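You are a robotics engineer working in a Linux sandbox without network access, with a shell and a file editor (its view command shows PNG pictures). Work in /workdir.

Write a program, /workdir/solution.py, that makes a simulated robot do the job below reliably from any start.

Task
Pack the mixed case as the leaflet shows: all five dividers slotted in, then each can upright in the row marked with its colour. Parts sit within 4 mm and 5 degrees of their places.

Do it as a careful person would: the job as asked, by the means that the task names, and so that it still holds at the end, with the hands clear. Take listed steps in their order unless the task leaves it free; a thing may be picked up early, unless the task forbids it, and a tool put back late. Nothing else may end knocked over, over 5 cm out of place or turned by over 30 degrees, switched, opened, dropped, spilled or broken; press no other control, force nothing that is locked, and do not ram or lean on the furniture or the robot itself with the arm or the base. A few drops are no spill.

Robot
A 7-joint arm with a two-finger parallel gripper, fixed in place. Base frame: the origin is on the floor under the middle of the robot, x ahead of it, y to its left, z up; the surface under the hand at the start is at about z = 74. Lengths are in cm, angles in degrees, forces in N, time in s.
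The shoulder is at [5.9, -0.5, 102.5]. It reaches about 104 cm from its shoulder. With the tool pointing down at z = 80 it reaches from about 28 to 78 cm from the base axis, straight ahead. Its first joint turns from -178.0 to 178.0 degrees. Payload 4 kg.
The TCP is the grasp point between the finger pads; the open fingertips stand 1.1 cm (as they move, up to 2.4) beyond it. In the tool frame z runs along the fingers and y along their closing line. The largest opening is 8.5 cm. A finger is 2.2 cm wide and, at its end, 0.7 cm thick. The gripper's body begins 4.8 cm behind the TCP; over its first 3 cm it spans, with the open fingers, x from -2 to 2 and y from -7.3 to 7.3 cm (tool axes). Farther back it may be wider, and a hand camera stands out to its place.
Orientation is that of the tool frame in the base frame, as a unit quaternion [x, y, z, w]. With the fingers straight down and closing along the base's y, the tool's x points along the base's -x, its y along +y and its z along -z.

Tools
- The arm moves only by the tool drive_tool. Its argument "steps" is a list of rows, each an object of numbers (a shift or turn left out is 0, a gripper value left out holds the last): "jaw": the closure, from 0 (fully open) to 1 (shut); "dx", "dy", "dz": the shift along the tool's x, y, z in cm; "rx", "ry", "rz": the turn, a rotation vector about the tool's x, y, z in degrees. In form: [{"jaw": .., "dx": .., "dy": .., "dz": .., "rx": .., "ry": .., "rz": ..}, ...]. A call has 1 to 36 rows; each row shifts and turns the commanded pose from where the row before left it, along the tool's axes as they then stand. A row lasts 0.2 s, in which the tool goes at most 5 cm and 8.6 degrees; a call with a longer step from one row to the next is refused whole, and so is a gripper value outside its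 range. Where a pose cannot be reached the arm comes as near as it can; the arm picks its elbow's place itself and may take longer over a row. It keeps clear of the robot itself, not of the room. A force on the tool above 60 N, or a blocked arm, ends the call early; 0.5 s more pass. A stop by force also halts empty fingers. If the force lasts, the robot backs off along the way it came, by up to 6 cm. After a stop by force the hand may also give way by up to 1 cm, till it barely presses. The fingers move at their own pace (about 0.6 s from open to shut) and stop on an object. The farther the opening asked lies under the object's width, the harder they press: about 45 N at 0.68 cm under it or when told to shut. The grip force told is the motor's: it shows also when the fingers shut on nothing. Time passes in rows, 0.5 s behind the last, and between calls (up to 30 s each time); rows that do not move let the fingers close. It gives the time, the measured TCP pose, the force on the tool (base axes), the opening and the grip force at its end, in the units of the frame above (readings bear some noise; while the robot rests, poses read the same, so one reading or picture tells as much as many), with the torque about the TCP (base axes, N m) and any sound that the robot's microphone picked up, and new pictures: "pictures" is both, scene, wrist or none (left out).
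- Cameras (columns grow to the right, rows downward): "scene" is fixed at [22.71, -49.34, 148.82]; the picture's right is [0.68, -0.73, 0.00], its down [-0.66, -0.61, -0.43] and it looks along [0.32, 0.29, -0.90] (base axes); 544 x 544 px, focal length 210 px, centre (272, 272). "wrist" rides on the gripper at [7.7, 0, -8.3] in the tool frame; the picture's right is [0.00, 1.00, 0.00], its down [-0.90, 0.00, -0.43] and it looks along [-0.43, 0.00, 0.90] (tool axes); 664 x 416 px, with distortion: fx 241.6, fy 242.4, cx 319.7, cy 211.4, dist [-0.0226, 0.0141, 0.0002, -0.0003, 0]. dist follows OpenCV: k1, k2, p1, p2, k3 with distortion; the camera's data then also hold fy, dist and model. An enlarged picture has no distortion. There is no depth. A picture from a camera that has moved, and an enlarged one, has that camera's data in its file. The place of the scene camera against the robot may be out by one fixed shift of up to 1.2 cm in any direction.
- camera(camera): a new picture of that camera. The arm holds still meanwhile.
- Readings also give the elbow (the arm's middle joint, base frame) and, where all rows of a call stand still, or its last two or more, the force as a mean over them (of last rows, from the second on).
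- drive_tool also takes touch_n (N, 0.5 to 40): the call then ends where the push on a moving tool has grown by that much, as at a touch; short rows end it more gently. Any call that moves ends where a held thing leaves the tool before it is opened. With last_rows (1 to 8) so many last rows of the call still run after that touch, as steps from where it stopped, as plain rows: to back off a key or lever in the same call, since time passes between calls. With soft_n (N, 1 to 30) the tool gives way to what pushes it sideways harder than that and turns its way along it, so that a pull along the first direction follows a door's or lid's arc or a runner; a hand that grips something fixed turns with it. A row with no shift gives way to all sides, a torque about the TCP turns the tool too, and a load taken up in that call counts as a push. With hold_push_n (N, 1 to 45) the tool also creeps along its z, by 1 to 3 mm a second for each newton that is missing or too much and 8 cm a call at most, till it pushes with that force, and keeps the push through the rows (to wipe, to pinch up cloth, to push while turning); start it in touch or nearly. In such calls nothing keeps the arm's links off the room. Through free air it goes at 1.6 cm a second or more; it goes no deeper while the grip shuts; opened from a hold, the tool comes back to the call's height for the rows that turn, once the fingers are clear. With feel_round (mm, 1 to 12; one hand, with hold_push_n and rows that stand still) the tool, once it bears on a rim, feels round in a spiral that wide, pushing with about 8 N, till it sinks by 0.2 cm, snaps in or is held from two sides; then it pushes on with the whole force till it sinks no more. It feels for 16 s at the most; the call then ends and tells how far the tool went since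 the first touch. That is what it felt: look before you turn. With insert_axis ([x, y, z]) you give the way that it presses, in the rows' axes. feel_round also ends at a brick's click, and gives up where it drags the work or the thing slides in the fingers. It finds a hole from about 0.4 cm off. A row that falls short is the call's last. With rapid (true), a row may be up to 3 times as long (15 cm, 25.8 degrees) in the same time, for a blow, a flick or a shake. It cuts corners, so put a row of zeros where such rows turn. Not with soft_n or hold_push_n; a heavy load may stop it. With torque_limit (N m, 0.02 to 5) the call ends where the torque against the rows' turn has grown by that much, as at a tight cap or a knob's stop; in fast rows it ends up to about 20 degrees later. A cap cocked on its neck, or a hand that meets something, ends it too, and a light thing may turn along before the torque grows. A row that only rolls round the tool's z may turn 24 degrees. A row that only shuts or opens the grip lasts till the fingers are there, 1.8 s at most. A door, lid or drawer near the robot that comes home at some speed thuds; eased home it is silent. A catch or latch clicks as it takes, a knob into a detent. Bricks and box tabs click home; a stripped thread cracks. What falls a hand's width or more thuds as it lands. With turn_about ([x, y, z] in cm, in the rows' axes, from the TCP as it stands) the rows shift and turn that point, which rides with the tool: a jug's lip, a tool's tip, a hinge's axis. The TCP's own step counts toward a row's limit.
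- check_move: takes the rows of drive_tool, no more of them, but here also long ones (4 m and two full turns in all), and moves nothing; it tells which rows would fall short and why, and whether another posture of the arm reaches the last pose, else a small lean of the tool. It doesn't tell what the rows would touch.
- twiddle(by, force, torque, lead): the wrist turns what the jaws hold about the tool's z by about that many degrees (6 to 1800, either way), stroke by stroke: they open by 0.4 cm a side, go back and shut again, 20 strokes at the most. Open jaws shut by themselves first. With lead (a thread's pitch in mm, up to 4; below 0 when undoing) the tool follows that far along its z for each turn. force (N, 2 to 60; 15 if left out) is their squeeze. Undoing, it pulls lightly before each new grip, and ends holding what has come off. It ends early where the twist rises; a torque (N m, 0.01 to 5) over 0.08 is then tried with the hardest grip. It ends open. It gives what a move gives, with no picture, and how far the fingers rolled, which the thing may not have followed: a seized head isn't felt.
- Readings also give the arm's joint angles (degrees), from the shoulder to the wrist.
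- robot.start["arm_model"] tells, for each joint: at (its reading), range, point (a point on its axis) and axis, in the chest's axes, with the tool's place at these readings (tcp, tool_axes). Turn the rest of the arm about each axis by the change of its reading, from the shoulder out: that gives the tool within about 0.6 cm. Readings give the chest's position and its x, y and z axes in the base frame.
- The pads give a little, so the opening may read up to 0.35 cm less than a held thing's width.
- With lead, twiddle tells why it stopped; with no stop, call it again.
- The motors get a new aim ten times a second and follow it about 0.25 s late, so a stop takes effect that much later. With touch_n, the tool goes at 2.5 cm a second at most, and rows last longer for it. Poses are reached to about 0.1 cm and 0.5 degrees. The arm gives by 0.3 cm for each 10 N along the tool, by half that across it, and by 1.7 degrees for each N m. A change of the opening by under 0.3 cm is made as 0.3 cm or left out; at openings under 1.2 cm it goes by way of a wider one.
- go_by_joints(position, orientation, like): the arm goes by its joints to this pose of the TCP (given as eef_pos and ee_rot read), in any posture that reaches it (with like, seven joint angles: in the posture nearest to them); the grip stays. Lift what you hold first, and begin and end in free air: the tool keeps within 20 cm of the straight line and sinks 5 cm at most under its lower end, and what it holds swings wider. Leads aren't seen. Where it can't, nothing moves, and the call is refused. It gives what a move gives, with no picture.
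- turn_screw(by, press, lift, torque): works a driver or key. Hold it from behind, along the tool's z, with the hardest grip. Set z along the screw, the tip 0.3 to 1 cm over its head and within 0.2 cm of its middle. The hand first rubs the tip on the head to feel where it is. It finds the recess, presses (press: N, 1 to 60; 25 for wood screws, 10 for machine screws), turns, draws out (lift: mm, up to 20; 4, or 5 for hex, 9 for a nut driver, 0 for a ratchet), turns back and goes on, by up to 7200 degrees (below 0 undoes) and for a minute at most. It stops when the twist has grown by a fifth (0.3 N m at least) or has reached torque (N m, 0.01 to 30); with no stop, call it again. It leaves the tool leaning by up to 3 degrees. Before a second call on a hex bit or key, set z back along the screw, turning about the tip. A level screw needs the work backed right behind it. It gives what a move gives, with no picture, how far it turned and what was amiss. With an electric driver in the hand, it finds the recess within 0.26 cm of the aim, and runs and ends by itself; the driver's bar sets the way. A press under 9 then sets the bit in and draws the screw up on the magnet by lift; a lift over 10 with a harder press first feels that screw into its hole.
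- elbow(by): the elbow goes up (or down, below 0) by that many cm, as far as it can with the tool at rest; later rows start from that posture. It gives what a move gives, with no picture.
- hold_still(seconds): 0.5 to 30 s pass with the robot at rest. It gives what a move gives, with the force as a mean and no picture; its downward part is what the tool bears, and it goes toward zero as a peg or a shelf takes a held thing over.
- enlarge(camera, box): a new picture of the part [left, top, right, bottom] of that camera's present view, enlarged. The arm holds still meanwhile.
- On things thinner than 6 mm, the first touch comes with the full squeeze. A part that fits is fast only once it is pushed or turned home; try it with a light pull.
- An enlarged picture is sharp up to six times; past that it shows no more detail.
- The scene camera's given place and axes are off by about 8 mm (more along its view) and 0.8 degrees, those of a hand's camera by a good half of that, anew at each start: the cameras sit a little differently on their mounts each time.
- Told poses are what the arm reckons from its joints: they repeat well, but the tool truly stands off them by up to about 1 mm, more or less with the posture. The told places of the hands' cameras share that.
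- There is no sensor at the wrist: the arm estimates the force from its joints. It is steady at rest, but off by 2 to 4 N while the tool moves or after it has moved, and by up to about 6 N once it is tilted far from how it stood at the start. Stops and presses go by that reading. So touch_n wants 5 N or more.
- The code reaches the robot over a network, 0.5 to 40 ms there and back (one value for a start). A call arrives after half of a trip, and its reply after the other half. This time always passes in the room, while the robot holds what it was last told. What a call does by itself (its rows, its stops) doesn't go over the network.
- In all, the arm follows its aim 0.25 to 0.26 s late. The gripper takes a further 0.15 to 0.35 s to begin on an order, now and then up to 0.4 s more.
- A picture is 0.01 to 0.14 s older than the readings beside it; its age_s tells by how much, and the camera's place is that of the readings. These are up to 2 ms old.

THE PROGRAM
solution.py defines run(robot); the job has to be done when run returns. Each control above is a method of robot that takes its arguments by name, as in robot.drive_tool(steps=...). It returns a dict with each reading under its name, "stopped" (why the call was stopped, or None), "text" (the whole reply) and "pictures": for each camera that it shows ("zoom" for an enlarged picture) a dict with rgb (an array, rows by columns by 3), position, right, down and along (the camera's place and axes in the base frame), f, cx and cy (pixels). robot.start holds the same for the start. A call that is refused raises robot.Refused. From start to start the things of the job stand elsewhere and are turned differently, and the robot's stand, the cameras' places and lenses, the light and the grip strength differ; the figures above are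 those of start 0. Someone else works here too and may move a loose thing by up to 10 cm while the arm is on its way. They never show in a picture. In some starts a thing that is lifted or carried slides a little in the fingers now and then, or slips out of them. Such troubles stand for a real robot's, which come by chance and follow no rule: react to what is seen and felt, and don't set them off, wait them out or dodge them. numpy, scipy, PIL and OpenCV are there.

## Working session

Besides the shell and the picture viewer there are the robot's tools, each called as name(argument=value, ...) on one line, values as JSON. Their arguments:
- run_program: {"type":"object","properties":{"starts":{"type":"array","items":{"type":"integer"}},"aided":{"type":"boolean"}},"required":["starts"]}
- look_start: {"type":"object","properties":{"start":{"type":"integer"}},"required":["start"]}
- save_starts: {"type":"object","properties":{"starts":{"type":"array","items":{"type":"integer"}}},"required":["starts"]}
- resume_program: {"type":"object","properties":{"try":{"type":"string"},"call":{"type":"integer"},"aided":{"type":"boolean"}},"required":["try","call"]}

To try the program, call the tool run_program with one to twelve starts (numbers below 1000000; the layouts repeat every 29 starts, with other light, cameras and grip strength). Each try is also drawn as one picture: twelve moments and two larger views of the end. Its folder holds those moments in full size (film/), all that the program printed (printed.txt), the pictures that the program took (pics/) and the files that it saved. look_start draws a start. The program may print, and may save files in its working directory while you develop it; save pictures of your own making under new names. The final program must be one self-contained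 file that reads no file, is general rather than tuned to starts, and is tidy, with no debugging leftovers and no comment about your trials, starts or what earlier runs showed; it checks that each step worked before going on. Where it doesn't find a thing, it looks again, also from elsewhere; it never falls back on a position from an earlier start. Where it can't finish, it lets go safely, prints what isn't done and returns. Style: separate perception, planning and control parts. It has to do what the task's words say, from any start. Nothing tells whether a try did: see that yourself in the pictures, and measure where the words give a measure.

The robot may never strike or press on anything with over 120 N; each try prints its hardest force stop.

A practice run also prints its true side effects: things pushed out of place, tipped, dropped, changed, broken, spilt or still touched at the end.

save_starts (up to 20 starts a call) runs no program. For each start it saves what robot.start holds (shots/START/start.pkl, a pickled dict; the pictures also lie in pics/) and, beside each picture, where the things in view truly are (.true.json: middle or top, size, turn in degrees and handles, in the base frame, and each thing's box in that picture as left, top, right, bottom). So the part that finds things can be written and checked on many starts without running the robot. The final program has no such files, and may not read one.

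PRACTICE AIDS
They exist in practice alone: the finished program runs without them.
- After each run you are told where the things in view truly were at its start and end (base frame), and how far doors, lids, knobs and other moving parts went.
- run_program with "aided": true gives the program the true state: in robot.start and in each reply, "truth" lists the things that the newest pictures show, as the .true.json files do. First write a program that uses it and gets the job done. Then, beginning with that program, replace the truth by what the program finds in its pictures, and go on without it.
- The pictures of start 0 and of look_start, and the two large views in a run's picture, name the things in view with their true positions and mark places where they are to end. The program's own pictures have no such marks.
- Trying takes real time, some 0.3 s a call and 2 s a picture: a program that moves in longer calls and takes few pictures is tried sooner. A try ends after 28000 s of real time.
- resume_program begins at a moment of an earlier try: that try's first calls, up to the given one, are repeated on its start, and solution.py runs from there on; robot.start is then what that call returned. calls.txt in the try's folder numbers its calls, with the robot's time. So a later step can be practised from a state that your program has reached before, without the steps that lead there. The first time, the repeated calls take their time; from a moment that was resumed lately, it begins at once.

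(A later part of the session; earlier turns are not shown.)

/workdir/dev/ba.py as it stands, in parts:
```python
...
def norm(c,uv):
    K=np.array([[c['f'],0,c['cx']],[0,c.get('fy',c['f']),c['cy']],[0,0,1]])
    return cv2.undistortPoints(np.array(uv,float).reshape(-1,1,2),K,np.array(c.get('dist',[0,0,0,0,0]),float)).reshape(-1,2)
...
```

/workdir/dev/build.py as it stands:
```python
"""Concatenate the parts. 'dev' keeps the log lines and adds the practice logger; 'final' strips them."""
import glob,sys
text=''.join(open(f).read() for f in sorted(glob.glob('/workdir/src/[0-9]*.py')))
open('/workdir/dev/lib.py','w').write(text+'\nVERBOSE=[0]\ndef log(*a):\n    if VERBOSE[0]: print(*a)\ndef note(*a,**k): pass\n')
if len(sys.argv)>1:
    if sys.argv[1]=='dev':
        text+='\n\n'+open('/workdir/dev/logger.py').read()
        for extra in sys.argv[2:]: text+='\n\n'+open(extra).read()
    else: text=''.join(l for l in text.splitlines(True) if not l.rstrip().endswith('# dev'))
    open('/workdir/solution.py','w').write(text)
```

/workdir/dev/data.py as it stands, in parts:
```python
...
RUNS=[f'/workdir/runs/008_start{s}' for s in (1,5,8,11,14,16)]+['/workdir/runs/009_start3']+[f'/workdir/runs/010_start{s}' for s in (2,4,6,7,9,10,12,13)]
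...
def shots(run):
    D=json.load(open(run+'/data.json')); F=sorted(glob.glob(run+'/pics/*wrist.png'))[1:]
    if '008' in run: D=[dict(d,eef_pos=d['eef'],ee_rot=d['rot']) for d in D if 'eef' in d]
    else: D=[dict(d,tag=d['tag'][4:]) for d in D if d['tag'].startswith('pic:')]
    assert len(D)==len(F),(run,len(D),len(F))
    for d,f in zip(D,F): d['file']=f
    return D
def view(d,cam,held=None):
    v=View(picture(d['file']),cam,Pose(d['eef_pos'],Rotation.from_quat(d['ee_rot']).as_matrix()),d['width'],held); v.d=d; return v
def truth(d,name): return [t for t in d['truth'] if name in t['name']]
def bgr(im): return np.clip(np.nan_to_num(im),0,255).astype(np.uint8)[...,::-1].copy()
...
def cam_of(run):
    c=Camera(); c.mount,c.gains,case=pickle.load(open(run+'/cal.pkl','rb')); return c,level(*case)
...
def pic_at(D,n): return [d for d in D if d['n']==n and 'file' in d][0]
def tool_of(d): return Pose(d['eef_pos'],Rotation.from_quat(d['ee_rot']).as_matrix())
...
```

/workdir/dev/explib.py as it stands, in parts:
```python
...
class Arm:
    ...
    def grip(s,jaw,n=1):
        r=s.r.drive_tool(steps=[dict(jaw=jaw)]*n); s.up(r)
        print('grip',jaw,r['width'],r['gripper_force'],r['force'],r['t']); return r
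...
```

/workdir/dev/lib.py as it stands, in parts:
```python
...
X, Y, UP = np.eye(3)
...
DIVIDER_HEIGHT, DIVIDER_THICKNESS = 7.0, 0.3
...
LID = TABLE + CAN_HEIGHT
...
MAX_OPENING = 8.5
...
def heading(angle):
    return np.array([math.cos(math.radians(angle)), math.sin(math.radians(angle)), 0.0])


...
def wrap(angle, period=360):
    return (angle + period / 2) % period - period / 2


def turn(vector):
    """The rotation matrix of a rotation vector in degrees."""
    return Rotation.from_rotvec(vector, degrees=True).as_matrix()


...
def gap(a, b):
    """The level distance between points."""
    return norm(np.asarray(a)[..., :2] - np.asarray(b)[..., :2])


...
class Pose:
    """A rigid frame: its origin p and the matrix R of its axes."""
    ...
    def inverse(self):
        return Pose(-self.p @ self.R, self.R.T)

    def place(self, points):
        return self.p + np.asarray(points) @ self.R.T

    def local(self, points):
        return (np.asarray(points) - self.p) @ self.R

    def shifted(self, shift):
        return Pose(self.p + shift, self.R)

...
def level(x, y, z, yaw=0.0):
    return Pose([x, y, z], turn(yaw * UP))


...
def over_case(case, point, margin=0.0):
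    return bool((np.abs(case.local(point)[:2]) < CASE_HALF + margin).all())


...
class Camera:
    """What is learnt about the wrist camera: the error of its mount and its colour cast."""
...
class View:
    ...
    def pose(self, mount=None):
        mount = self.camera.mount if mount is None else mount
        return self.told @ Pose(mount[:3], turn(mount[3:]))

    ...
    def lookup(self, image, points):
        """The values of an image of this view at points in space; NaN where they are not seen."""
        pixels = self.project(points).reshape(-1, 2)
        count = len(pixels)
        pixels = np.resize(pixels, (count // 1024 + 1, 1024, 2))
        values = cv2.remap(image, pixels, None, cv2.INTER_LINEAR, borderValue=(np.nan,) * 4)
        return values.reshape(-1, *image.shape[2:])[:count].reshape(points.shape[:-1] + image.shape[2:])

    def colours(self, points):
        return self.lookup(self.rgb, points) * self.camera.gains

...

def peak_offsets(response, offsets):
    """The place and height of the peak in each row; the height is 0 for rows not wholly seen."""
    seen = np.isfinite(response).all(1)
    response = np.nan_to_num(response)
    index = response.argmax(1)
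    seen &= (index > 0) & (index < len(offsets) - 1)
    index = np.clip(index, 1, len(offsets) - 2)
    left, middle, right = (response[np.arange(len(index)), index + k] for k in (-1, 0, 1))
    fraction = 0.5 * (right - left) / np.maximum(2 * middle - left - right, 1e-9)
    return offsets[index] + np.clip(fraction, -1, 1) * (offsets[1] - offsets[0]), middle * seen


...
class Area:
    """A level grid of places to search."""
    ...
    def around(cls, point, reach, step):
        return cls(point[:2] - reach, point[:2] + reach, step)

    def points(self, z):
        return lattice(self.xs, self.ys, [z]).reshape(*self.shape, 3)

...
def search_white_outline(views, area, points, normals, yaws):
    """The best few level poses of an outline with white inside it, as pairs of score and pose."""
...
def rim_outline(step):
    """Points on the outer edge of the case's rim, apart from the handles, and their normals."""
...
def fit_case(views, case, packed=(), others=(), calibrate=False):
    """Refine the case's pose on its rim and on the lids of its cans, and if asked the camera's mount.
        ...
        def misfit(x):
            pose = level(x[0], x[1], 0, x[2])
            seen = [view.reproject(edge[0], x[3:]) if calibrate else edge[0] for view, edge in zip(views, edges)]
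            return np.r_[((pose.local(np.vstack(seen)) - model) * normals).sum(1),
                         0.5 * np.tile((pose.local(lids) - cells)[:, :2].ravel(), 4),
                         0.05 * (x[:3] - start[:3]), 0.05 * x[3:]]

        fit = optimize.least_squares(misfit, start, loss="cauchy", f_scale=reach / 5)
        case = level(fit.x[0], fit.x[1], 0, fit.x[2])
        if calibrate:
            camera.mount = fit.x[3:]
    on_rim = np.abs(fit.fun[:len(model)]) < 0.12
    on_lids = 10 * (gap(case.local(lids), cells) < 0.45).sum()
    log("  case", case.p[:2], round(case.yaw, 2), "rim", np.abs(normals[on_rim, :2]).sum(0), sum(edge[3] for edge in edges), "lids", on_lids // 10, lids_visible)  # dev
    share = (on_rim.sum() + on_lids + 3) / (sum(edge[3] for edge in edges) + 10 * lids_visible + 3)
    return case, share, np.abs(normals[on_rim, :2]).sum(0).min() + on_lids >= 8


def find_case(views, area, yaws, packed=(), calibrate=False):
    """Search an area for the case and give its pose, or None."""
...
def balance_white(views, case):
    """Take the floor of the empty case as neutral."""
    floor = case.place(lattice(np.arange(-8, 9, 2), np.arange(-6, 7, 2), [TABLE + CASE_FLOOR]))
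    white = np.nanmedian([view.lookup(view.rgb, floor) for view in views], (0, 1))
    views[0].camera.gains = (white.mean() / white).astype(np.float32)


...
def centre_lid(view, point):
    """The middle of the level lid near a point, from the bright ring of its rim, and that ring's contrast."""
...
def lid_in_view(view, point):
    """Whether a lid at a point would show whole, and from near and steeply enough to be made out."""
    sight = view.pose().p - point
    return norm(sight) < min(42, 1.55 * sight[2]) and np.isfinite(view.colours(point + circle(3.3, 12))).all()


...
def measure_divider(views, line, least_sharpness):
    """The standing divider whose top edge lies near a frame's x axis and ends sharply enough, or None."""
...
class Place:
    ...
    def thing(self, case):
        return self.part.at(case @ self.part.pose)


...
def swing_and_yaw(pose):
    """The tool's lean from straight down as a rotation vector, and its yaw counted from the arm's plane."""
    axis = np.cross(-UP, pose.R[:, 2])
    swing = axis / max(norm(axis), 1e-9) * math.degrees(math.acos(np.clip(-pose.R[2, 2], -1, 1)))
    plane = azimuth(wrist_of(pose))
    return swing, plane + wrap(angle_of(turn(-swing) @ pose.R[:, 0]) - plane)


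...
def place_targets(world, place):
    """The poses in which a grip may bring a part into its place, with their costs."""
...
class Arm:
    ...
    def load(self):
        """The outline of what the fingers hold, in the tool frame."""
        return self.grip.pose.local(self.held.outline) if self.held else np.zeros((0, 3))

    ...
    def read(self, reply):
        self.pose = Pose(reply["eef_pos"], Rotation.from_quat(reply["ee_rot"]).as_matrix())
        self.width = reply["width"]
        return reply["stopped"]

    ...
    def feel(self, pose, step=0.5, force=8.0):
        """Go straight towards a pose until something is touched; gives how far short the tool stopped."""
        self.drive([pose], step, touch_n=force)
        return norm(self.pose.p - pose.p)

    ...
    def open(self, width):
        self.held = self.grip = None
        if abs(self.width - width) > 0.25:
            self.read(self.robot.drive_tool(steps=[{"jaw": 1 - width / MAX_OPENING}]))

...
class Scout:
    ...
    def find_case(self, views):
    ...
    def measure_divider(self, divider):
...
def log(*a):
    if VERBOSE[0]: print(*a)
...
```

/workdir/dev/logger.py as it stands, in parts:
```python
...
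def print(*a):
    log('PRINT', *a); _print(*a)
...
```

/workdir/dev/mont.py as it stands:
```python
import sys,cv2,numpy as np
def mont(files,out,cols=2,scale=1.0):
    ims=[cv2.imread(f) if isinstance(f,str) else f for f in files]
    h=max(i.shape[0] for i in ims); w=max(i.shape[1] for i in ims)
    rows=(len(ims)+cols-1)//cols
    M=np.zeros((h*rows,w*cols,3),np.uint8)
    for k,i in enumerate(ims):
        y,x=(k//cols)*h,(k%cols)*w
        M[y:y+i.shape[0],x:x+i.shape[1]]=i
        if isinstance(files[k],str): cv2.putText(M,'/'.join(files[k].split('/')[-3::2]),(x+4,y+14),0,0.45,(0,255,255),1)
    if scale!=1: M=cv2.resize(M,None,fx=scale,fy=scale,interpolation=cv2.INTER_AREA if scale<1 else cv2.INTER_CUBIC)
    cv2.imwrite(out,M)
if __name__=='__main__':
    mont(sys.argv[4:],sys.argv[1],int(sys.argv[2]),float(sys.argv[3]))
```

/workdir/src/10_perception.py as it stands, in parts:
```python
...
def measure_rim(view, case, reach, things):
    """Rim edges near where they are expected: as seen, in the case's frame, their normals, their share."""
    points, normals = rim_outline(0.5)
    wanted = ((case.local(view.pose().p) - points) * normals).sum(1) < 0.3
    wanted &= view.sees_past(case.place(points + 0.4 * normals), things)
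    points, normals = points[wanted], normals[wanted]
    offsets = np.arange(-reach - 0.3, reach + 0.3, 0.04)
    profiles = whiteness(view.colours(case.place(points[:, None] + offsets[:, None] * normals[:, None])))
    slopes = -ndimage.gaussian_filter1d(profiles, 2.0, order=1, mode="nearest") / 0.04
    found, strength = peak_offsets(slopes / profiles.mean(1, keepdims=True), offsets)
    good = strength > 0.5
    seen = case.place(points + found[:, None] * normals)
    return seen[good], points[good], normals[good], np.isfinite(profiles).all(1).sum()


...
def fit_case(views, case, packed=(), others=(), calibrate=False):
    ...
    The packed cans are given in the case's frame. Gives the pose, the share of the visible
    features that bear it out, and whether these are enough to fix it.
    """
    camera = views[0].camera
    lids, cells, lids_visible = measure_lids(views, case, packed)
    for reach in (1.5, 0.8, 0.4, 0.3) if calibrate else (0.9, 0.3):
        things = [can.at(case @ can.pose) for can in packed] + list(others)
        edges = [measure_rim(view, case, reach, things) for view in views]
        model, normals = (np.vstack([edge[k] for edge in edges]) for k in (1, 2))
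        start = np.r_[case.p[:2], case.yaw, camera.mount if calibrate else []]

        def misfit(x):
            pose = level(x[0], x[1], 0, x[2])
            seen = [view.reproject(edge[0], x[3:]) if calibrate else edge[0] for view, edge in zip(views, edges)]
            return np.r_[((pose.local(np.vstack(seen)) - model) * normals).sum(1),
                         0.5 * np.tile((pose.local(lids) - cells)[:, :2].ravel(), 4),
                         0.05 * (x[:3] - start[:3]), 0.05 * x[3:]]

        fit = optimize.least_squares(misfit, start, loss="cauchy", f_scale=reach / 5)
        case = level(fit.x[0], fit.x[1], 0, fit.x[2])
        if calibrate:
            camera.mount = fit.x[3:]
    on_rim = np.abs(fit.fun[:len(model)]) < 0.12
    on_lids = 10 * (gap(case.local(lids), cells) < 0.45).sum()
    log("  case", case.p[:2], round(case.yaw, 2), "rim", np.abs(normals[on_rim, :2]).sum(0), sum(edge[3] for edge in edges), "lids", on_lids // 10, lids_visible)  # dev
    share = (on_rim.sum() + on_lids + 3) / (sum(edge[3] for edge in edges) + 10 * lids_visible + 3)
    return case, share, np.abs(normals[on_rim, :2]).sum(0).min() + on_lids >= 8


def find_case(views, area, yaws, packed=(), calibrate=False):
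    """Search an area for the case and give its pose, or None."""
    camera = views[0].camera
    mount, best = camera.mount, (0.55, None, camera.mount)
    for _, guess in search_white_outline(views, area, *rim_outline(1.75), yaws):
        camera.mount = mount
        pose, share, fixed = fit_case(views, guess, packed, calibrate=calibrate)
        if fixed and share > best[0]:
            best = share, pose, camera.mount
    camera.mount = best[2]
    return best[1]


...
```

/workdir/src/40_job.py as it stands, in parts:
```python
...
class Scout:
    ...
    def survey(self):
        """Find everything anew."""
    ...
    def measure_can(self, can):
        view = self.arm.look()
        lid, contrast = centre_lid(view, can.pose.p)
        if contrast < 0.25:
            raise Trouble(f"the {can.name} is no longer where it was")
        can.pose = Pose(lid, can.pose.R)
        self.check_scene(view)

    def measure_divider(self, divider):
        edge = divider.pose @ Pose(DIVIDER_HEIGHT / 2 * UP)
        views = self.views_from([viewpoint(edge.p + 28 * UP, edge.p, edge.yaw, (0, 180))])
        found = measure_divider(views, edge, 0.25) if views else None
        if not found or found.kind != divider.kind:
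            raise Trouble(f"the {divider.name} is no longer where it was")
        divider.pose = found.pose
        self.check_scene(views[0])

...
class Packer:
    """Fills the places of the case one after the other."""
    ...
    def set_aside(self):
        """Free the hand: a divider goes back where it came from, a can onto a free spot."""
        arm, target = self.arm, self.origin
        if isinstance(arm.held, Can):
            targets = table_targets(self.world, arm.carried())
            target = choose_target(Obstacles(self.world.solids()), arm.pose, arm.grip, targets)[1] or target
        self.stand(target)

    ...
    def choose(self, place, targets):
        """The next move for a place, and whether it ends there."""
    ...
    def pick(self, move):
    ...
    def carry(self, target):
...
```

View /tmp/m.png

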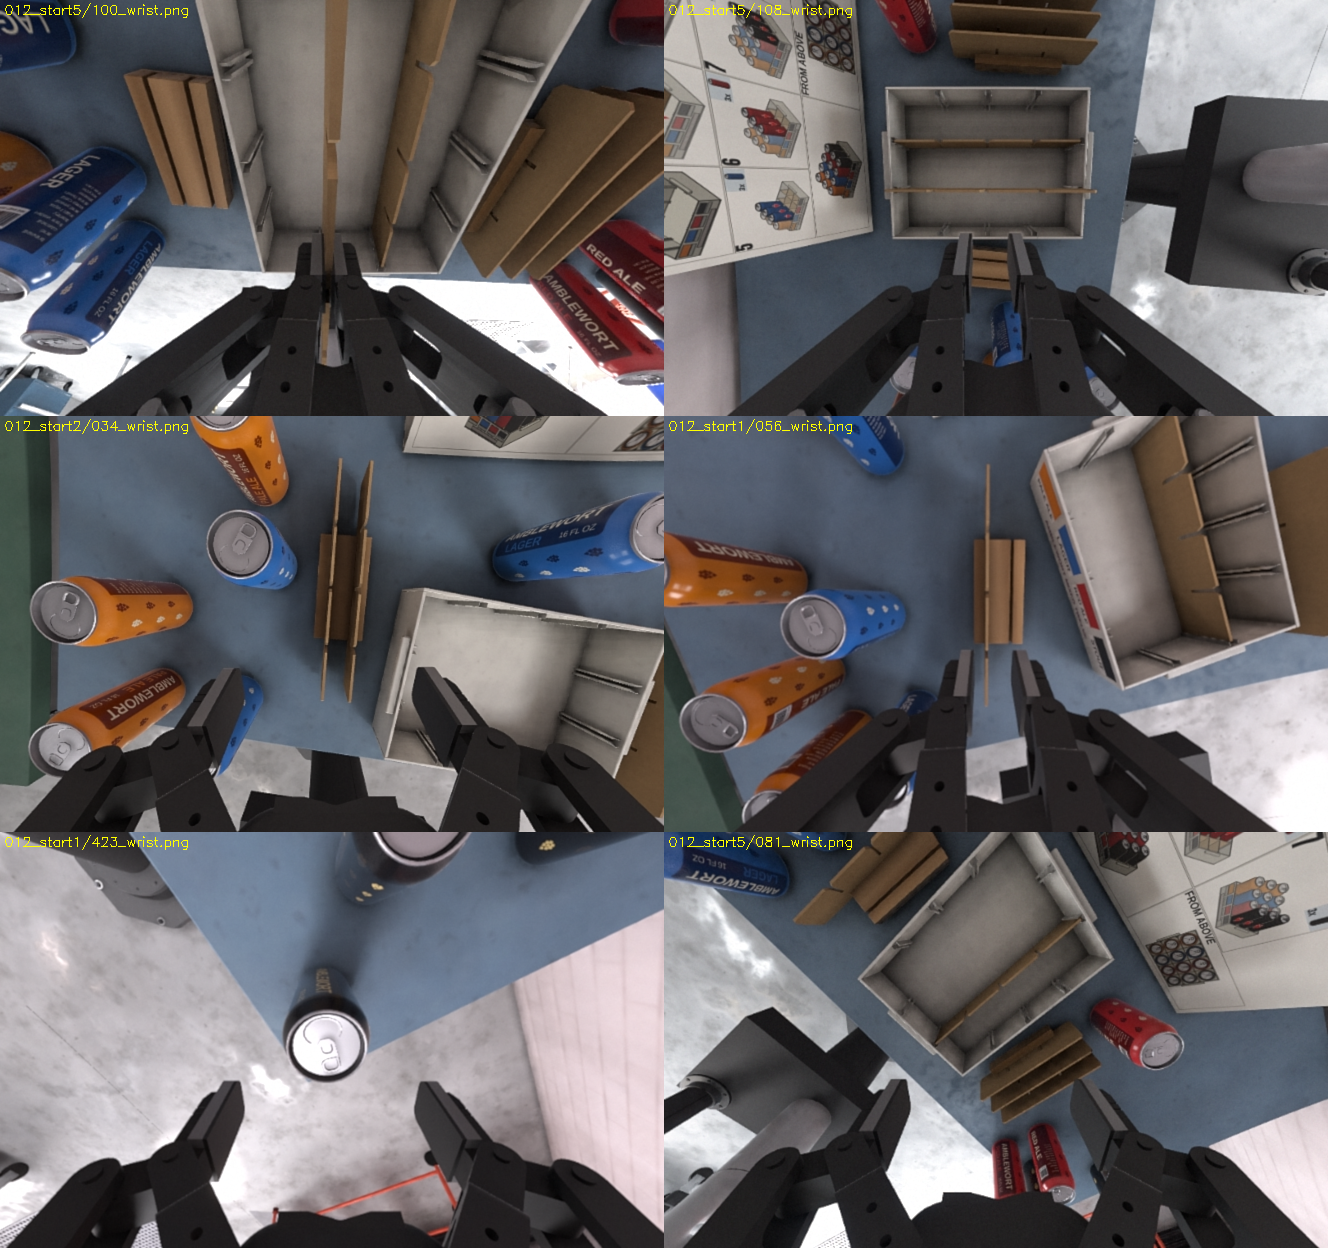

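```bash
cd /workdir/dev; cat >> data.py <<'EOF'
import re
def cam_new(run):
    """Camera of a run of the real program, from its log."""
    run=run if run.startswith('/') else '/workdir/runs/'+run
    D=load(run); l=[l for l in open(run+'/log.txt') if ' survey ' in l][0]
    m=re.match(r'\s*(\d+) survey \[(.*?)\] (\S+) \[(.*?)\]',l); cam=Camera(); cam.mount=np.array(m[4].split(),float)
    case=level(*map(float,m[2].split()),0,float(m[3])); n=int(m[1])
    balance_white([view(d,cam) for d in D if 'file' in d and d['n']<=n][-5:],case)
    return D,cam,case
EOF
cat > t8.py <<'EOF'
from data import *
import lib
B,cam,case=cam_new('012_start2'); v=view(pic_at(B,28),cam)
for y in (9.7,13.1):
    e=level(57.0,y,81.8,5); d=measure_divider([v],e,0); print(d and (d.debug,d.pose.p,d.kind,d.pose.yaw))
C,cam,case=cam_new('012_start1'); v=view(pic_at(C,376),cam); print([l for l in open('/workdir/runs/012_start1/log.txt') if 'pick black' in l])
print(truth(v.d,'stout'))
for t in truth(v.d,'stout'): print(centre_lid(v,np.r_[t['centre'][:2],LID]))
t=truth(v.d,'stout')[0]; P=Area.around(np.array(t['centre']),4,0.02).points(LID); cv2.imwrite('/tmp/m.png',bgr(v.colours(P)))
print([l[:100] for l in open('/workdir/runs/012_start4/log.txt')if 'case' in l][:7])
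EOF
rm -f /tmp/m.png; python3 t8.py
```

```text
((np.float64(0.8641975308641975), np.float64(0.6092676784984851)), array([61.36, 10.15, 78.3 ]), 'long', 9.497034229820455)
((np.float64(0.9876543209876543), np.float64(0.6349277151805856)), array([60.81, 13.54, 78.3 ]), 'long', 9.477305234628409)
['373  pick black can [ 34.7  -56.15  89.7 ] grip [-0.  -0.  -3.1] 0.0 tool (array([ 0., -0.,  0.]), 59.999999999999964) -> [ 40.54 -14.26  90.1 ] (array([ 0., -0.,  0.]), 52.64835546402948)\n']
[{'name': 'stout can', 'centre': [34.7, -56.2, 81.8], 'size': [6.6, 6.6, 15.7], 'yaw': 164.0, 'tilt': 0, 'foot_top_z': [74.0, 89.7]}]
(array([ 34.68, -55.9 ,  89.7 ]), np.float32(0.24685109))
[' 16   case [43.75 -2.14] 78.21 rim [ 68. 405.] 485 lids 0 0\n', ' 16   case [42.56 -7.72] 77.1 rim [ 14. 347.] 460 lids 0 0\n', ' 16   case [44.64  9.2 ] 83.55 rim [ 11. 305.] 464 lids 0 0\n', ' 16   case [ 41.66 -11.42] 76.14 rim [ 10. 301.] 437 lids 0 0\n', ' 16   case [44.87 12.86] 84.15 rim [  4. 257.] 429 lids 0 0\n', ' 26   case [43.75 -2.04] 78.35 rim [ 68. 405.] 485 lids 0 0\n', ' 46   case [43.75 -2.04] 78.35 rim [0. 0.] 0 lids 0 0\n']
```

View /tmp/m.png

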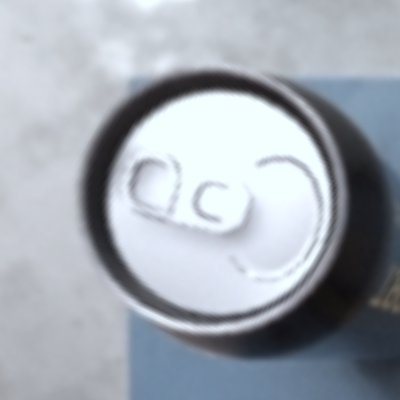

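```bash
cd /workdir/dev; cat > t9.py <<'EOF'
from data import *
for run in sys.argv[1:]:
    D,cam,case=cam_new(run); E=[];F=[]
    for i,d in enumerate(D):
        if d.get('note')=='pick':
            h=[x for x in D[:i] if x.get('truth')][-1]; p=np.array(d['pose']['p']); tool=tool_of(h)
            t=min(h['truth'],key=lambda t:gap(t['centre'],p)); e=(p-t['centre'])*[1,1,0]
            if norm(e)>2: continue
            hd=heading(swing_and_yaw(tool)[1]); (E if 'can' in d['thing'] else F).append((e@hd,e@np.cross(UP,hd)))
    print(run,cam.mount,'cans',np.mean(E,0) if E else '',np.std(E,0) if E else '','div',np.array(F).T.tolist() and np.array(F).T.round(2).tolist())
EOF
python3 t9.py 012_start0 012_start1 012_start3 012_start5 011_start0; cat ba.py | head -70
```

```text
012_start0 [ 0.19  0.14  0.55 -0.48 -0.11  0.1 ] cans [ 0.09 -0.07] [0.07 0.05] div [[0.06, 0.11, 0.1, 0.0, 0.06], [-0.01, -0.02, -0.06, -0.15, -0.11]]
012_start1 [-0.58  0.3   0.02 -0.17  0.18 -0.17] cans [0.01 0.04] [0.1  0.08] div [[-0.02, -0.01, -0.0, 0.05, -0.05], [0.09, 0.16, 0.16, 0.17, 0.11]]
012_start3 [-0.59  0.31  0.42 -0.41  0.12 -0.  ] cans [0.13 0.02] [0.08 0.06] div [[0.15, 0.15, -0.0, 0.1, 0.1], [0.05, 0.07, 0.02, 0.01, 0.03]]
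012_start5 [-0.5   0.23 -0.79  0.11  0.36 -0.06] cans   div [[-0.05, 0.1, -0.05, 0.05, 0.05], [0.15, 0.05, 0.03, 0.06, 0.07]]
011_start0 [ 0.2   0.11  0.54 -0.52 -0.13  0.16] cans [ 0.17 -0.03] [0.04 0.02] div [[0.11, 0.05, 0.1, 0.01, 0.01], [-0.05, 0.03, -0.11, -0.14, -0.1]]
import numpy as np,cv2,json,glob,sys,pickle
from scipy.spatial.transform import Rotation as Rot
from scipy.optimize import least_squares
np.set_printoptions(suppress=True,precision=3,linewidth=200)
def load(f):
    c=json.load(open(f[:-4]+'.json'))
    for k in ('position','right','down','along'): c[k]=np.array(c[k])
    c['cx']-=0.5; c['cy']-=0.5
    c['rgb']=cv2.imread(f)[...,::-1].copy(); c['name']=f
    R=np.stack([c['right'],c['down'],c['along']],1); u,_,v=np.linalg.svd(R); c['R']=u@v
    return c
def norm(c,uv):
    K=np.array([[c['f'],0,c['cx']],[0,c.get('fy',c['f']),c['cy']],[0,0,1]])
    return cv2.undistortPoints(np.array(uv,float).reshape(-1,1,2),K,np.array(c.get('dist',[0,0,0,0,0]),float)).reshape(-1,2)
def pose(c,x):
    return c['position']+c['R']@x[:3], c['R']@Rot.from_rotvec(x[3:6],degrees=True).as_matrix()
def ba(cs,free=False):
    sift=cv2.SIFT_create(contrastThreshold=0.02,enable_precise_upscale=True)
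    F=[]
    for c in cs:
        g=cv2.cvtColor(c['rgb'],cv2.COLOR_RGB2GRAY); k,d=sift.detectAndCompute(g,None)
        uv=np.array([p.pt for p in k]); F.append((uv,norm(c,uv),d))
    M=[]
    for i in range(len(cs)):
        for j in range(i):
            m=cv2.BFMatcher().knnMatch(F[i][2],F[j][2],2)
            for a,b in m:
                if a.distance<0.7*b.distance and np.linalg.norm(F[i][0][a.queryIdx]-F[j][0][a.trainIdx])>8:
                    M.append((i,j,*F[i][1][a.queryIdx],*F[j][1][a.trainIdx]))
    M=np.array(M); I=M[:,0].astype(int);J=M[:,1].astype(int)
    def res(x,sel):
        P=[pose(c,x) for c in cs]; C=np.array([p[0] for p in P]); R=np.array([p[1] for p in P])
        m=M[sel]; s=1+x[6] if free else 1; o=x[7:9]/241 if free else 0
        a=np.einsum('nij,nj->ni',R[I[sel]],np.c_[(m[:,2:4]+o)*s,np.ones(len(m))]); b=np.einsum('nij,nj->ni',R[J[sel]],np.c_[(m[:,4:6]+o)*s,np.ones(len(m))])
        t=C[I[sel]]-C[J[sel]]
        na=np.cross(t,b); nb=np.cross(t,a); e=(a*na).sum(1)
        return 241*e/np.sqrt((na**2).sum(1)+(nb**2).sum(1))
    x=np.zeros(9 if free else 6); sel=np.ones(len(M),bool)
    for th in (15,5,2,1):
        sel=np.abs(res(x,np.ones(len(M),bool)))<th
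        x=least_squares(res,x,args=(sel,),loss='soft_l1',f_scale=th/4).x
        print(th,sel.sum(),len(M),x,np.std(res(x,sel)))
    return x
def project(c,x,P):
    C,R=pose(c,x); d=(np.asarray(P,float)-C)@R; a,b=d[...,0]/d[...,2],d[...,1]/d[...,2]
    if 'dist' in c:
        k=c['dist']; r2=a*a+b*b; g=1+k[0]*r2+k[1]*r2*r2
        a,b=a*g+2*k[2]*a*b+k[3]*(r2+2*a*a),b*g+k[2]*(r2+2*b*b)+2*k[3]*a*b
    return np.stack([a*c['f']+c['cx'],b*c.get('fy',c['f'])+c['cy']],-1)
def rect(c,x,O,A,B,ar,br,res,grid=1.0):
    a=np.arange(ar[0],ar[1],res); b=np.arange(br[1],br[0],-res)
    P=np.array(O)+a[None,:,None]*np.array(A)+b[:,None,None]*np.array(B)
    uv=project(c,x,P).astype('f4'); im=cv2.remap(c['rgb'][...,::-1].copy(),uv[...,0],uv[...,1],cv2.INTER_CUBIC)
    if grid:
        o=im.copy()
        for g in np.arange(np.ceil(ar[0]/grid)*grid,ar[1],grid):
            u=int(round((g-ar[0])/res)); cv2.line(o,(u,0),(u,len(b)),(0,255,0),1); cv2.putText(im,'%g'%round(g,2),(u+2,10),0,0.35,(0,255,255))
        for g in np.arange(np.ceil(br[0]/grid)*grid,br[1],grid):
            v=int(round((br[1]-g)/res)); cv2.line(o,(0,v),(len(a),v),(0,255,0),1); cv2.putText(im,'%g'%round(g,2),(2,v-2),0,0.35,(0,255,255))
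        im=cv2.addWeighted(im,0.8,o,0.2,0)
    return im
def tri(x,obs):
    A=np.zeros((3,3));b=np.zeros(3);L=[]
    for c,uv in obs:
        C,R=pose(c,x); d=R@np.r_[norm(c,uv)[0],1]; d/=np.linalg.norm(d); M=np.eye(3)-np.outer(d,d); A+=M;b+=M@C
    return np.linalg.solve(A,b)
def hit(c,x,uv,O,n):
    C,R=pose(c,x); d=np.c_[norm(c,uv),np.ones(len(np.reshape(uv,(-1,2))))]@R.T
    return C+d*(((np.array(O)-C)@n)/(d@n))[:,None]
if __name__=='__main__':
```

```bash
cd /workdir/dev; cat > t_conf.py <<'EOF'
from data import *
import lib
def variant(kind):
    def rc(view,image,centres,spokes):
        b=np.log(image.min(-1)+10)
        inner,rim,outer=(view.lookup(b,centres[:,None]+r*spokes) for r in (2.37,2.62,2.87))
        a=np.clip(rim-inner,-.3,.3); o=np.clip(rim-outer,-.3,.3)
        if kind==0: return np.nan_to_num(a+o).mean(1)
        if kind==1: return np.nan_to_num(a+np.abs(o)).mean(1)-0.1
        if kind==2: return np.nan_to_num(a+np.maximum(o,-0.5*o)).mean(1)-0.05
        if kind==3: return np.nan_to_num(a+np.maximum(o,0)).mean(1)
    return rc
S=[]; rng=np.random.default_rng(0)
for run in RUNS[6:]:
    D=shots(run); cam,case=cam_of(run)
    for d in D:
        if d['tag'] not in('can','rack','case','end'): continue
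        v=view(d,cam); v.unmasked=None
        L=[]
        for t in truth(d,' can'):
            p=np.r_[t['centre'][:2],t['foot_top_z'][1]]
            if t['tilt']>3 or p[2]>91: continue
            p[2]=LID+0.4*over_case(case,p)
            if lid_in_view(v,p):
                f=p+rng.uniform(1.2,4.5)*heading(rng.uniform(0,360)); L.append((p,p+np.r_[rng.normal(0,.12,2),0],f if lid_in_view(v,f) else None))
        for k in range(4):
            lib.rim_contrast=variant(k)
            for p,g,f in L:
                q,c=centre_lid(v,g); S.append((k,norm(v.pose().p-p),c,gap(q,p),np.nan if f is None else centre_lid(v,f)[1],(q-p)[:2]@(v.pose().p-p)[:2]/gap(v.pose().p,p)))
S=np.array(S)
for k in range(4):
  for d0,d1 in((0,20),(20,45)):
    m=(S[:,0]==k)&(S[:,1]>d0)&(S[:,1]<d1); print(k,d1,m.sum(),'true',np.percentile(S[m,2],[0,1,5,50]),'false',np.nanpercentile(S[m,4],[50,95,100]),'err',np.percentile(S[m,3],[50,90,100]),'bias',S[m,5].mean().round(3))
EOF
python3 t_conf.py
```

```text
0 20 93 true [0.33 0.42 0.48 0.56] false [0.06 0.09 0.11] err [0.1  0.17 0.24] bias 0.028
0 45 141 true [0.17 0.18 0.21 0.49] false [0.06 0.12 0.17] err [0.12 0.22 0.36] bias 0.036
1 20 93 true [0.38 0.39 0.42 0.48] false [0.03 0.12 0.24] err [0.13 0.2  0.29] bias 0.072
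1 45 141 true [0.19 0.21 0.27 0.41] false [0.06 0.16 0.18] err [0.13 0.22 0.34] bias 0.085
2 20 93 true [0.38 0.41 0.46 0.52] false [0.06 0.13 0.21] err [0.11 0.17 0.26] bias 0.046
2 45 141 true [0.18 0.23 0.26 0.45] false [0.08 0.16 0.18] err [0.13 0.22 0.3 ] bias 0.071
3 20 93 true [0.38 0.45 0.49 0.56] false [0.09 0.15 0.2 ] err [0.1  0.17 0.24] bias 0.034
3 45 141 true [0.21 0.25 0.27 0.5 ] false [0.1  0.17 0.2 ] err [0.12 0.2  0.33] bias 0.054
```

```bash
cd /workdir; python3 - <<'EOF'
p='src/10_perception.py'; s=open(p).read()
s=s.replace('''            return np.r_[((pose.local(np.vstack(seen)) - model) * normals).sum(1),
                         0.5 * np.tile((pose.local(lids) - cells)[:, :2].ravel(), 4),
                         0.05 * (x[:3] - start[:3]), 0.05 * x[3:]]

        fit = optimize.least_squares(misfit, start, loss="cauchy", f_scale=reach / 5)
''','''            errors = np.r_[((pose.local(np.vstack(seen)) - model) * normals).sum(1),
                           0.5 * np.tile((pose.local(lids) - cells)[:, :2].ravel(), 4)]
            return np.r_[soften(errors, reach / 5), 0.05 * (x[:3] - start[:3]), 0.6 * reach * x[3:]]

        fit = optimize.least_squares(misfit, start)
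''')
s=s.replace("on_rim = np.abs(fit.fun[:len(model)]) < 0.12","on_rim = np.abs(fit.fun[:len(model)]) < soften(0.12, reach / 5)")
s=s.replace('''def peak_offsets(''','''def soften(errors, scale):
    """Errors whose squares grow only slowly past a scale, so that outliers do not sway a fit."""
    return np.sign(errors) * scale * np.sqrt(np.log1p((errors / scale) ** 2))


def peak_offsets(''')
open(p,'w').write(s)
EOF
cd dev; cat > t_cal.py <<'EOF'
from data import *
import lib
new=sorted(glob.glob('/workdir/runs/012_*'))
for run in new+RUNS:
    cam=Camera()
    if run in new:
        D=[d for d in load(run) if 'file' in d and d['n']<=26 and d['n']>0]; S=[view(d,cam) for d in D[:7]]; C=[view(d,cam) for d in D[7:12]]
    else:
        D=shots(run); S=[view(d,cam) for d in D if d['tag']=='survey']; C=[view(d,cam) for d in D if d['tag']=='case']
    T=truth(C[0].d,'case')[0]; A=Area((22,-45),(78,45),0.5)
    sh=[]
    for sc,g in search_white_outline(S,A,*rim_outline(1.75),np.arange(0,180,2.)):
        cam.mount=np.zeros(6); r=fit_case(S,g,calibrate=True); sh.append(r[1]*r[2])
    cam.mount=np.zeros(6)
    c=find_case(S,A,np.arange(0,180,2.),(),True); m0=cam.mount
    c2,share,fixed=fit_case(S+C,c,calibrate=True); balance_white(C,c2)
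    print(run[-11:],np.array(sh),c.p[:2]-T['centre'][:2],'|',c2.p[:2]-T['centre'][:2],'%.2f'%wrap(c2.yaw-T['yaw'],180),cam.mount,'%.2f'%share)
    pickle.dump((cam.mount,cam.gains,(*c2.p,c2.yaw)),open(run+'/cal.pkl','wb'))
EOF
python3 t_cal.py
```

```text
/012_start0 [1.   0.75 0.67 0.   0.61] [0.09 0.2 ] | [ 0.07 -0.1 ] 0.19 [ 0.18  0.15  0.55 -0.48 -0.09  0.1 ] 1.00
/012_start1 [0.99 0.59 0.53 0.4  0.36] [-0.04  0.02] | [-0.01  0.09] -0.30 [-0.58  0.3   0.02 -0.17  0.18 -0.17] 1.00
/012_start2 [1.   0.   0.   0.71 0.63] [-0.27  0.38] | [-0.17  0.08] 0.17 [-0.46  0.13 -0.14 -0.09 -0.11  0.33] 0.99
/012_start3 [0.93 0.51 0.   0.43 0.37] [-0.14  0.2 ] | [-0.01  0.01] 0.05 [-0.59  0.31  0.43 -0.41  0.11 -0.  ] 0.97
/012_start4 [0.98 0.78 0.69 0.72 0.  ] [-0.24 -0.15] | [ 0.01 -0.13] 0.16 [-0.01 -0.5   1.02  0.24 -0.33  0.38] 0.96
/012_start5 [0.92 0.   0.   0.   0.47] [-0.21  0.06] | [-0.11  0.06] 0.24 [-0.49  0.23 -0.78  0.12  0.34 -0.07] 0.95
/008_start1 [1.   0.   0.55 0.51 0.42] [-0.13  0.12] | [-0.    0.07] -0.32 [-0.53  0.24 -0.01 -0.25  0.12 -0.17] 0.99
/008_start5 [0.99 0.   0.   0.   0.  ] [ 0.22 -0.06] | [-0.11  0.05] 0.15 [-0.49  0.19 -0.79  0.08  0.33  0.02] 0.97
/008_start8 [0.99 0.   0.   0.   0.  ] [-0.06  0.  ] | [-0.02 -0.08] 0.18 [-0.12 -0.1   1.15  0.24 -0.01 -0.01] 1.00
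008_start11 [1.   1.   0.65 0.51 0.  ] [0.39 0.05] | [ 0.14 -0.08] 0.38 [ 0.27  0.14  0.29 -0.19  0.    0.06] 0.98
008_start14 [0.96 0.   0.   0.65 0.  ] [-0.06  0.39] | [ 0.11 -0.03] -0.16 [ 0.19 -0.25  0.28  0.23 -0.3   0.03] 0.91
008_start16 [0.8  0.56 0.   0.47 0.56] [-0.01  0.25] | [0.01 0.1 ] -0.16 [-0.24  0.32  0.72  0.16 -0.42 -0.07] 0.91
/009_start3 [1.   0.61 0.   0.   0.22] [-0.08  0.16] | [ 0.01 -0.03] 0.05 [-0.55  0.31  0.43 -0.42  0.1   0.01] 1.00
/010_start2 [1.   0.   0.74 0.   0.64] [-0.23  0.27] | [-0.17  0.09] 0.10 [-0.4   0.12 -0.13 -0.1  -0.2   0.37] 1.00
/010_start4 [0.98 0.79 0.   0.   0.68] [-0.23 -0.2 ] | [ 0.01 -0.12] 0.18 [-0.02 -0.39  1.04  0.4  -0.29  0.38] 0.96
/010_start6 [0.95 0.   0.75 0.71 0.7 ] [-0.13 -0.13] | [-0.06 -0.07] -0.15 [-0.44  0.12  0.41  0.36  0.2  -0.24] 0.98
/010_start7 [0.78 0.   0.   0.55 0.46] [-0.22 -0.03] | [-0.06 -0.02] -0.46 [-0.17  0.28 -0.15  0.37  0.06 -0.1 ] 0.88
/010_start9 [0.99 0.   0.61 0.   0.37] [-0.12  0.09] | [-0.03  0.05] -0.21 [ 0.03 -0.25  1.46 -0.39 -0.15 -0.09] 0.99
010_start10 [0.99 0.74 0.   0.65 0.67] [-0.18  0.1 ] | [0.04 0.11] 0.28 [ 0.09 -0.1  -0.05  0.07  0.15 -0.27] 0.98
010_start12 [0.97 0.74 0.67 0.73 0.65] [-0.26  0.34] | [0.04 0.03] -0.04 [ 0.06  0.07  0.74  0.14 -0.13  0.17] 0.96
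010_start13 [0.98 0.6  0.98 0.   0.6 ] [-0.34 -0.03] | [0.04 0.01] 0.05 [-0.56 -0.04 -0.41  0.17 -0.32 -0.4 ] 0.92
```

```bash
cd /workdir; python3 - <<'EOF'
p='src/10_perception.py'; s=open(p).read()
s=s.replace('''    """Rim edges near where they are expected: as seen, in the case's frame, their normals, their share."""''','''    """Rim edges near their places: as seen, in the case's frame, their normals, and those of all in view."""''')
s=s.replace("return seen[good], points[good], normals[good], np.isfinite(profiles).all(1).sum()","return seen[good], points[good], normals[good], normals[np.isfinite(profiles).all(1)]")
s=s.replace("model, normals = (np.vstack([edge[k] for edge in edges]) for k in (1, 2))","model, normals, in_view = (np.vstack([edge[k] for edge in edges]) for k in (1, 2, 3))")
a=s.index("    on_lids = 10 *"); b=s.index("def find_case(")
s=s[:a]+'''    found = np.abs(normals[on_rim, :2]).sum(0) + 10 * (gap(case.local(lids), cells) < 0.45).sum()
    expected = np.abs(in_view[:, :2]).sum(0) + 10 * lids_visible
    log("  case", case.p[:2], round(case.yaw, 2), "found", found, "of", expected, "lids", lids_visible)  # dev
    return case, ((found + 6) / (expected + 6)).min(), found.min() >= 8


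'''+s[b:]
s=s.replace("mount, best = camera.mount, (0.55, None, camera.mount)","mount, best = camera.mount, (0.5, None, camera.mount)")
open(p,'w').write(s)
p='src/40_job.py'; s=open(p).read()
s=s.replace("if contrast < 0.25:","if contrast < 0.17:")
s=s.replace('''        edge = divider.pose @ Pose(DIVIDER_HEIGHT / 2 * UP)
''','''        edge = divider.pose @ Pose(DIVIDER_HEIGHT / 2 * UP)
        self.arm.open(MAX_OPENING)
''')
open(p,'w').write(s)
EOF
cat > dev/exp_insert.py <<'EOF'
def _truth(self):
    T=self.arm.robot.camera(camera='wrist')['truth']; c=[t for t in T if t['name']=='can case'][0]
    d=min([t for t in T if 'divider' in t['name']],key=lambda t:norm(t['centre']-self.arm.pose.p))
    w=self.world; return level(*c['centre'][:2],0,w.case.yaw+wrap(c['yaw']-w.case.yaw,180)),d
def _work(self):
    w,arm=self.world,self.arm
    self.scout.survey(); place=w.places[0]
    for along,side,tilt in [(a,0,0) for a in(0.15,-0.15,0.25,-0.25,0.35,-0.35,0.5,-0.5)]+[(0,s,0) for s in(0.3,-0.4,0.5)]+[(a,0,1) for a in(0,0.3,-0.3,0.5,-0.5)]:
        if not arm.held:
            move,_=self.choose(place,place_targets(w,place)); self.pick(move); self.carry(move.target); target=move.target
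        case,d=_truth(self); w.case=level(*case.p,w.case.yaw); slot=Pose(place.thing(w.case).pose.p,target.R)
        mid=np.array(d['centre']); want=slot.place([along,side,0])
        goal=(slot@arm.grip.pose); goal=Pose(np.r_[(arm.pose.p+want-mid)[:2],goal.p[2]],goal.R)
        arm.move([goal.shifted(9.5*UP)]); 
        if tilt:
            c=goal@arm.grip.pose.inverse()
            at=lambda x,z,t: c@Pose([x,0,z],turn(t*Y))@arm.grip.pose
            arm.move([at(-0.45,9.5,4)]); arm.feel(at(-0.45,7.1,4)); arm.feel(at(0.35,7.1,4)); arm.feel(at(0.2,7.1,4)); arm.feel(at(0.2,6.1,0)); goal=at(0.2,0,0)
        arm.feel(goal.shifted(-1*UP)); h=arm.pose.p[2]-goal.p[2]; tq=_LAST['ft_torque']
        c2,d2=_truth(self)
        log('EXP',along,side,tilt,'h',round(h,2),'case moved',slot.R.T@(c2.p-case.p),c2.yaw-case.yaw,'div',slot.local(d2['centre']),d2['tilt'],tq,'grip',arm.grip.pose.p)
        arm.move([goal.shifted(12*UP)],step=1.2)
        if h>0.3 or d2['tilt']>0: self.set_aside()
Packer.work=_work
EOF
python3 dev/build.py dev dev/exp_insert.py
```

```text
(no output)
```

run_program(starts=[2,6], aided=true)

```text
start 2: the program ran to its end; ended at 479 s after 300 calls; force stops 0; side effects: none; picture: runs/013_start2/film.png
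truly, at the start (base frame, cm): can case middle [47.4, -12.0, 77.9], turned -91.0 degrees; long divider middle [57.0, 13.1, 78.3], turned 5.0 degrees; long divider middle [57.3, 9.7, 78.3], turned 5.0 degrees; short divider middle [45.2, -33.1, 78.3], turned -1.0 degrees; short divider middle [45.1, -36.5, 78.3], turned -1.0 degrees; short divider middle [45.1, -39.9, 78.3], turned -1.0 degrees; pale ale can middle [50.9, 35.6, 81.8], turned -105.0 degrees; pale ale can middle [38.0, 35.6, 81.8], turned 60.0 degrees; pale ale can middle [69.8, 24.2, 81.8], turned -95.0 degrees; lager can middle [38.8, 23.6, 81.8], turned -39.0 degrees; lager can middle [58.8, 21.3, 81.8], turned -113.0 degrees; lager can middle [65.5, -12.3, 81.8], turned 155.0 degrees; red ale can middle [39.0, -49.0, 81.8], turned -70.0 degrees; red ale can middle [49.1, -47.4, 81.8], turned -108.0 degrees; red ale can middle [70.0, -24.2, 81.8], turned 151.0 degrees; stout can middle [38.6, -62.8, 81.8], turned 161.0 degrees
truly, at the end (base frame, cm): can case middle [47.7, -10.9, 77.9], turned -91.0 degrees; long divider middle [58.5, 13.0, 78.3], turned 6.0 degrees; long divider middle [57.3, 9.4, 78.3], turned 6.0 degrees; short divider middle [45.2, -33.1, 78.3], turned -1.0 degrees; short divider middle [45.1, -36.5, 78.3], turned -1.0 degrees; short divider middle [45.1, -39.9, 78.3], turned -1.0 degrees; pale ale can middle [50.9, 35.6, 81.8], turned -105.0 degrees; pale ale can middle [38.0, 35.6, 81.8], turned 60.0 degrees; pale ale can middle [69.8, 24.2, 81.8], turned -95.0 degrees; lager can middle [38.8, 23.6, 81.8], turned -39.0 degrees; lager can middle [58.8, 21.3, 81.8], turned -113.0 degrees; lager can middle [65.5, -12.3, 81.8], turned 155.0 degrees; red ale can middle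 [39.0, -49.0, 81.8], turned -70.0 degrees; red ale can middle [49.1, -47.4, 81.8], turned -108.0 degrees; red ale can middle [70.0, -24.2, 81.8], turned 151.0 degrees; stout can middle [38.6, -62.8, 81.8], turned 161.0 degrees

start 6: the program ran to its end; ended at 355 s after 225 calls; force stops 0; side effects: mc long is still touched; picture: runs/013_start6/film.png
truly, at the start (base frame, cm): can case middle [41.8, -2.3, 77.9], turned -92.0 degrees; long divider middle [46.2, 20.9, 78.3], turned 1.0 degrees; long divider middle [46.3, 17.5, 78.3], turned 1.0 degrees; short divider middle [49.8, -25.0, 78.3], turned -2.0 degrees; short divider middle [49.7, -28.4, 78.3], turned -2.0 degrees; short divider middle [49.6, -31.8, 78.3], turned -2.0 degrees; pale ale can middle [35.2, 52.3, 81.8], turned 58.0 degrees; pale ale can middle [36.6, 40.5, 81.8], turned 89.0 degrees; pale ale can middle [58.9, 41.3, 81.8], turned 43.0 degrees; lager can middle [38.2, 29.5, 81.8], turned -107.0 degrees; lager can middle [54.1, 31.2, 81.8], turned -83.0 degrees; lager can middle [62.4, 4.3, 81.8], turned 94.0 degrees; red ale can middle [37.3, -43.1, 81.8], turned -80.0 degrees; red ale can middle [60.1, -47.4, 81.8], turned 70.0 degrees; red ale can middle [68.1, -29.9, 81.8], turned -151.0 degrees; stout can middle [37.4, -57.0, 81.8], turned 12.0 degrees
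truly, at the end (base frame, cm): can case middle [41.9, -0.9, 77.9], turned -92.0 degrees; long divider middle [46.2, 20.8, 78.3], turned 0.0 degrees; long divider middle [45.5, -1.0, 89.9], turned 88.0 degrees; short divider middle [49.8, -25.0, 78.3], turned -2.0 degrees; short divider middle [49.7, -28.4, 78.3], turned -2.0 degrees; short divider middle [49.6, -31.8, 78.3], turned -2.0 degrees; pale ale can middle [35.2, 52.3, 81.8], turned 58.0 degrees; pale ale can middle [36.6, 40.5, 81.8], turned 89.0 degrees; pale ale can middle [58.9, 41.3, 81.8], turned 43.0 degrees; lager can middle [38.2, 29.5, 81.8], turned -107.0 degrees; lager can middle [54.1, 31.2, 81.8], turned -83.0 degrees; lager can middle [62.4, 4.3, 81.8], turned 94.0 degrees; red ale can middle [37.3, -43.1, 81.8], turned -80.0 degrees; red ale can middle [60.1, -47.4, 81.8], turned 70.0 degrees; red ale can middle [68.1, -29.9, 81.8], turned -151.0 degrees; stout can middle [37.4, -57.0, 81.8], turned 12.0 degrees
```

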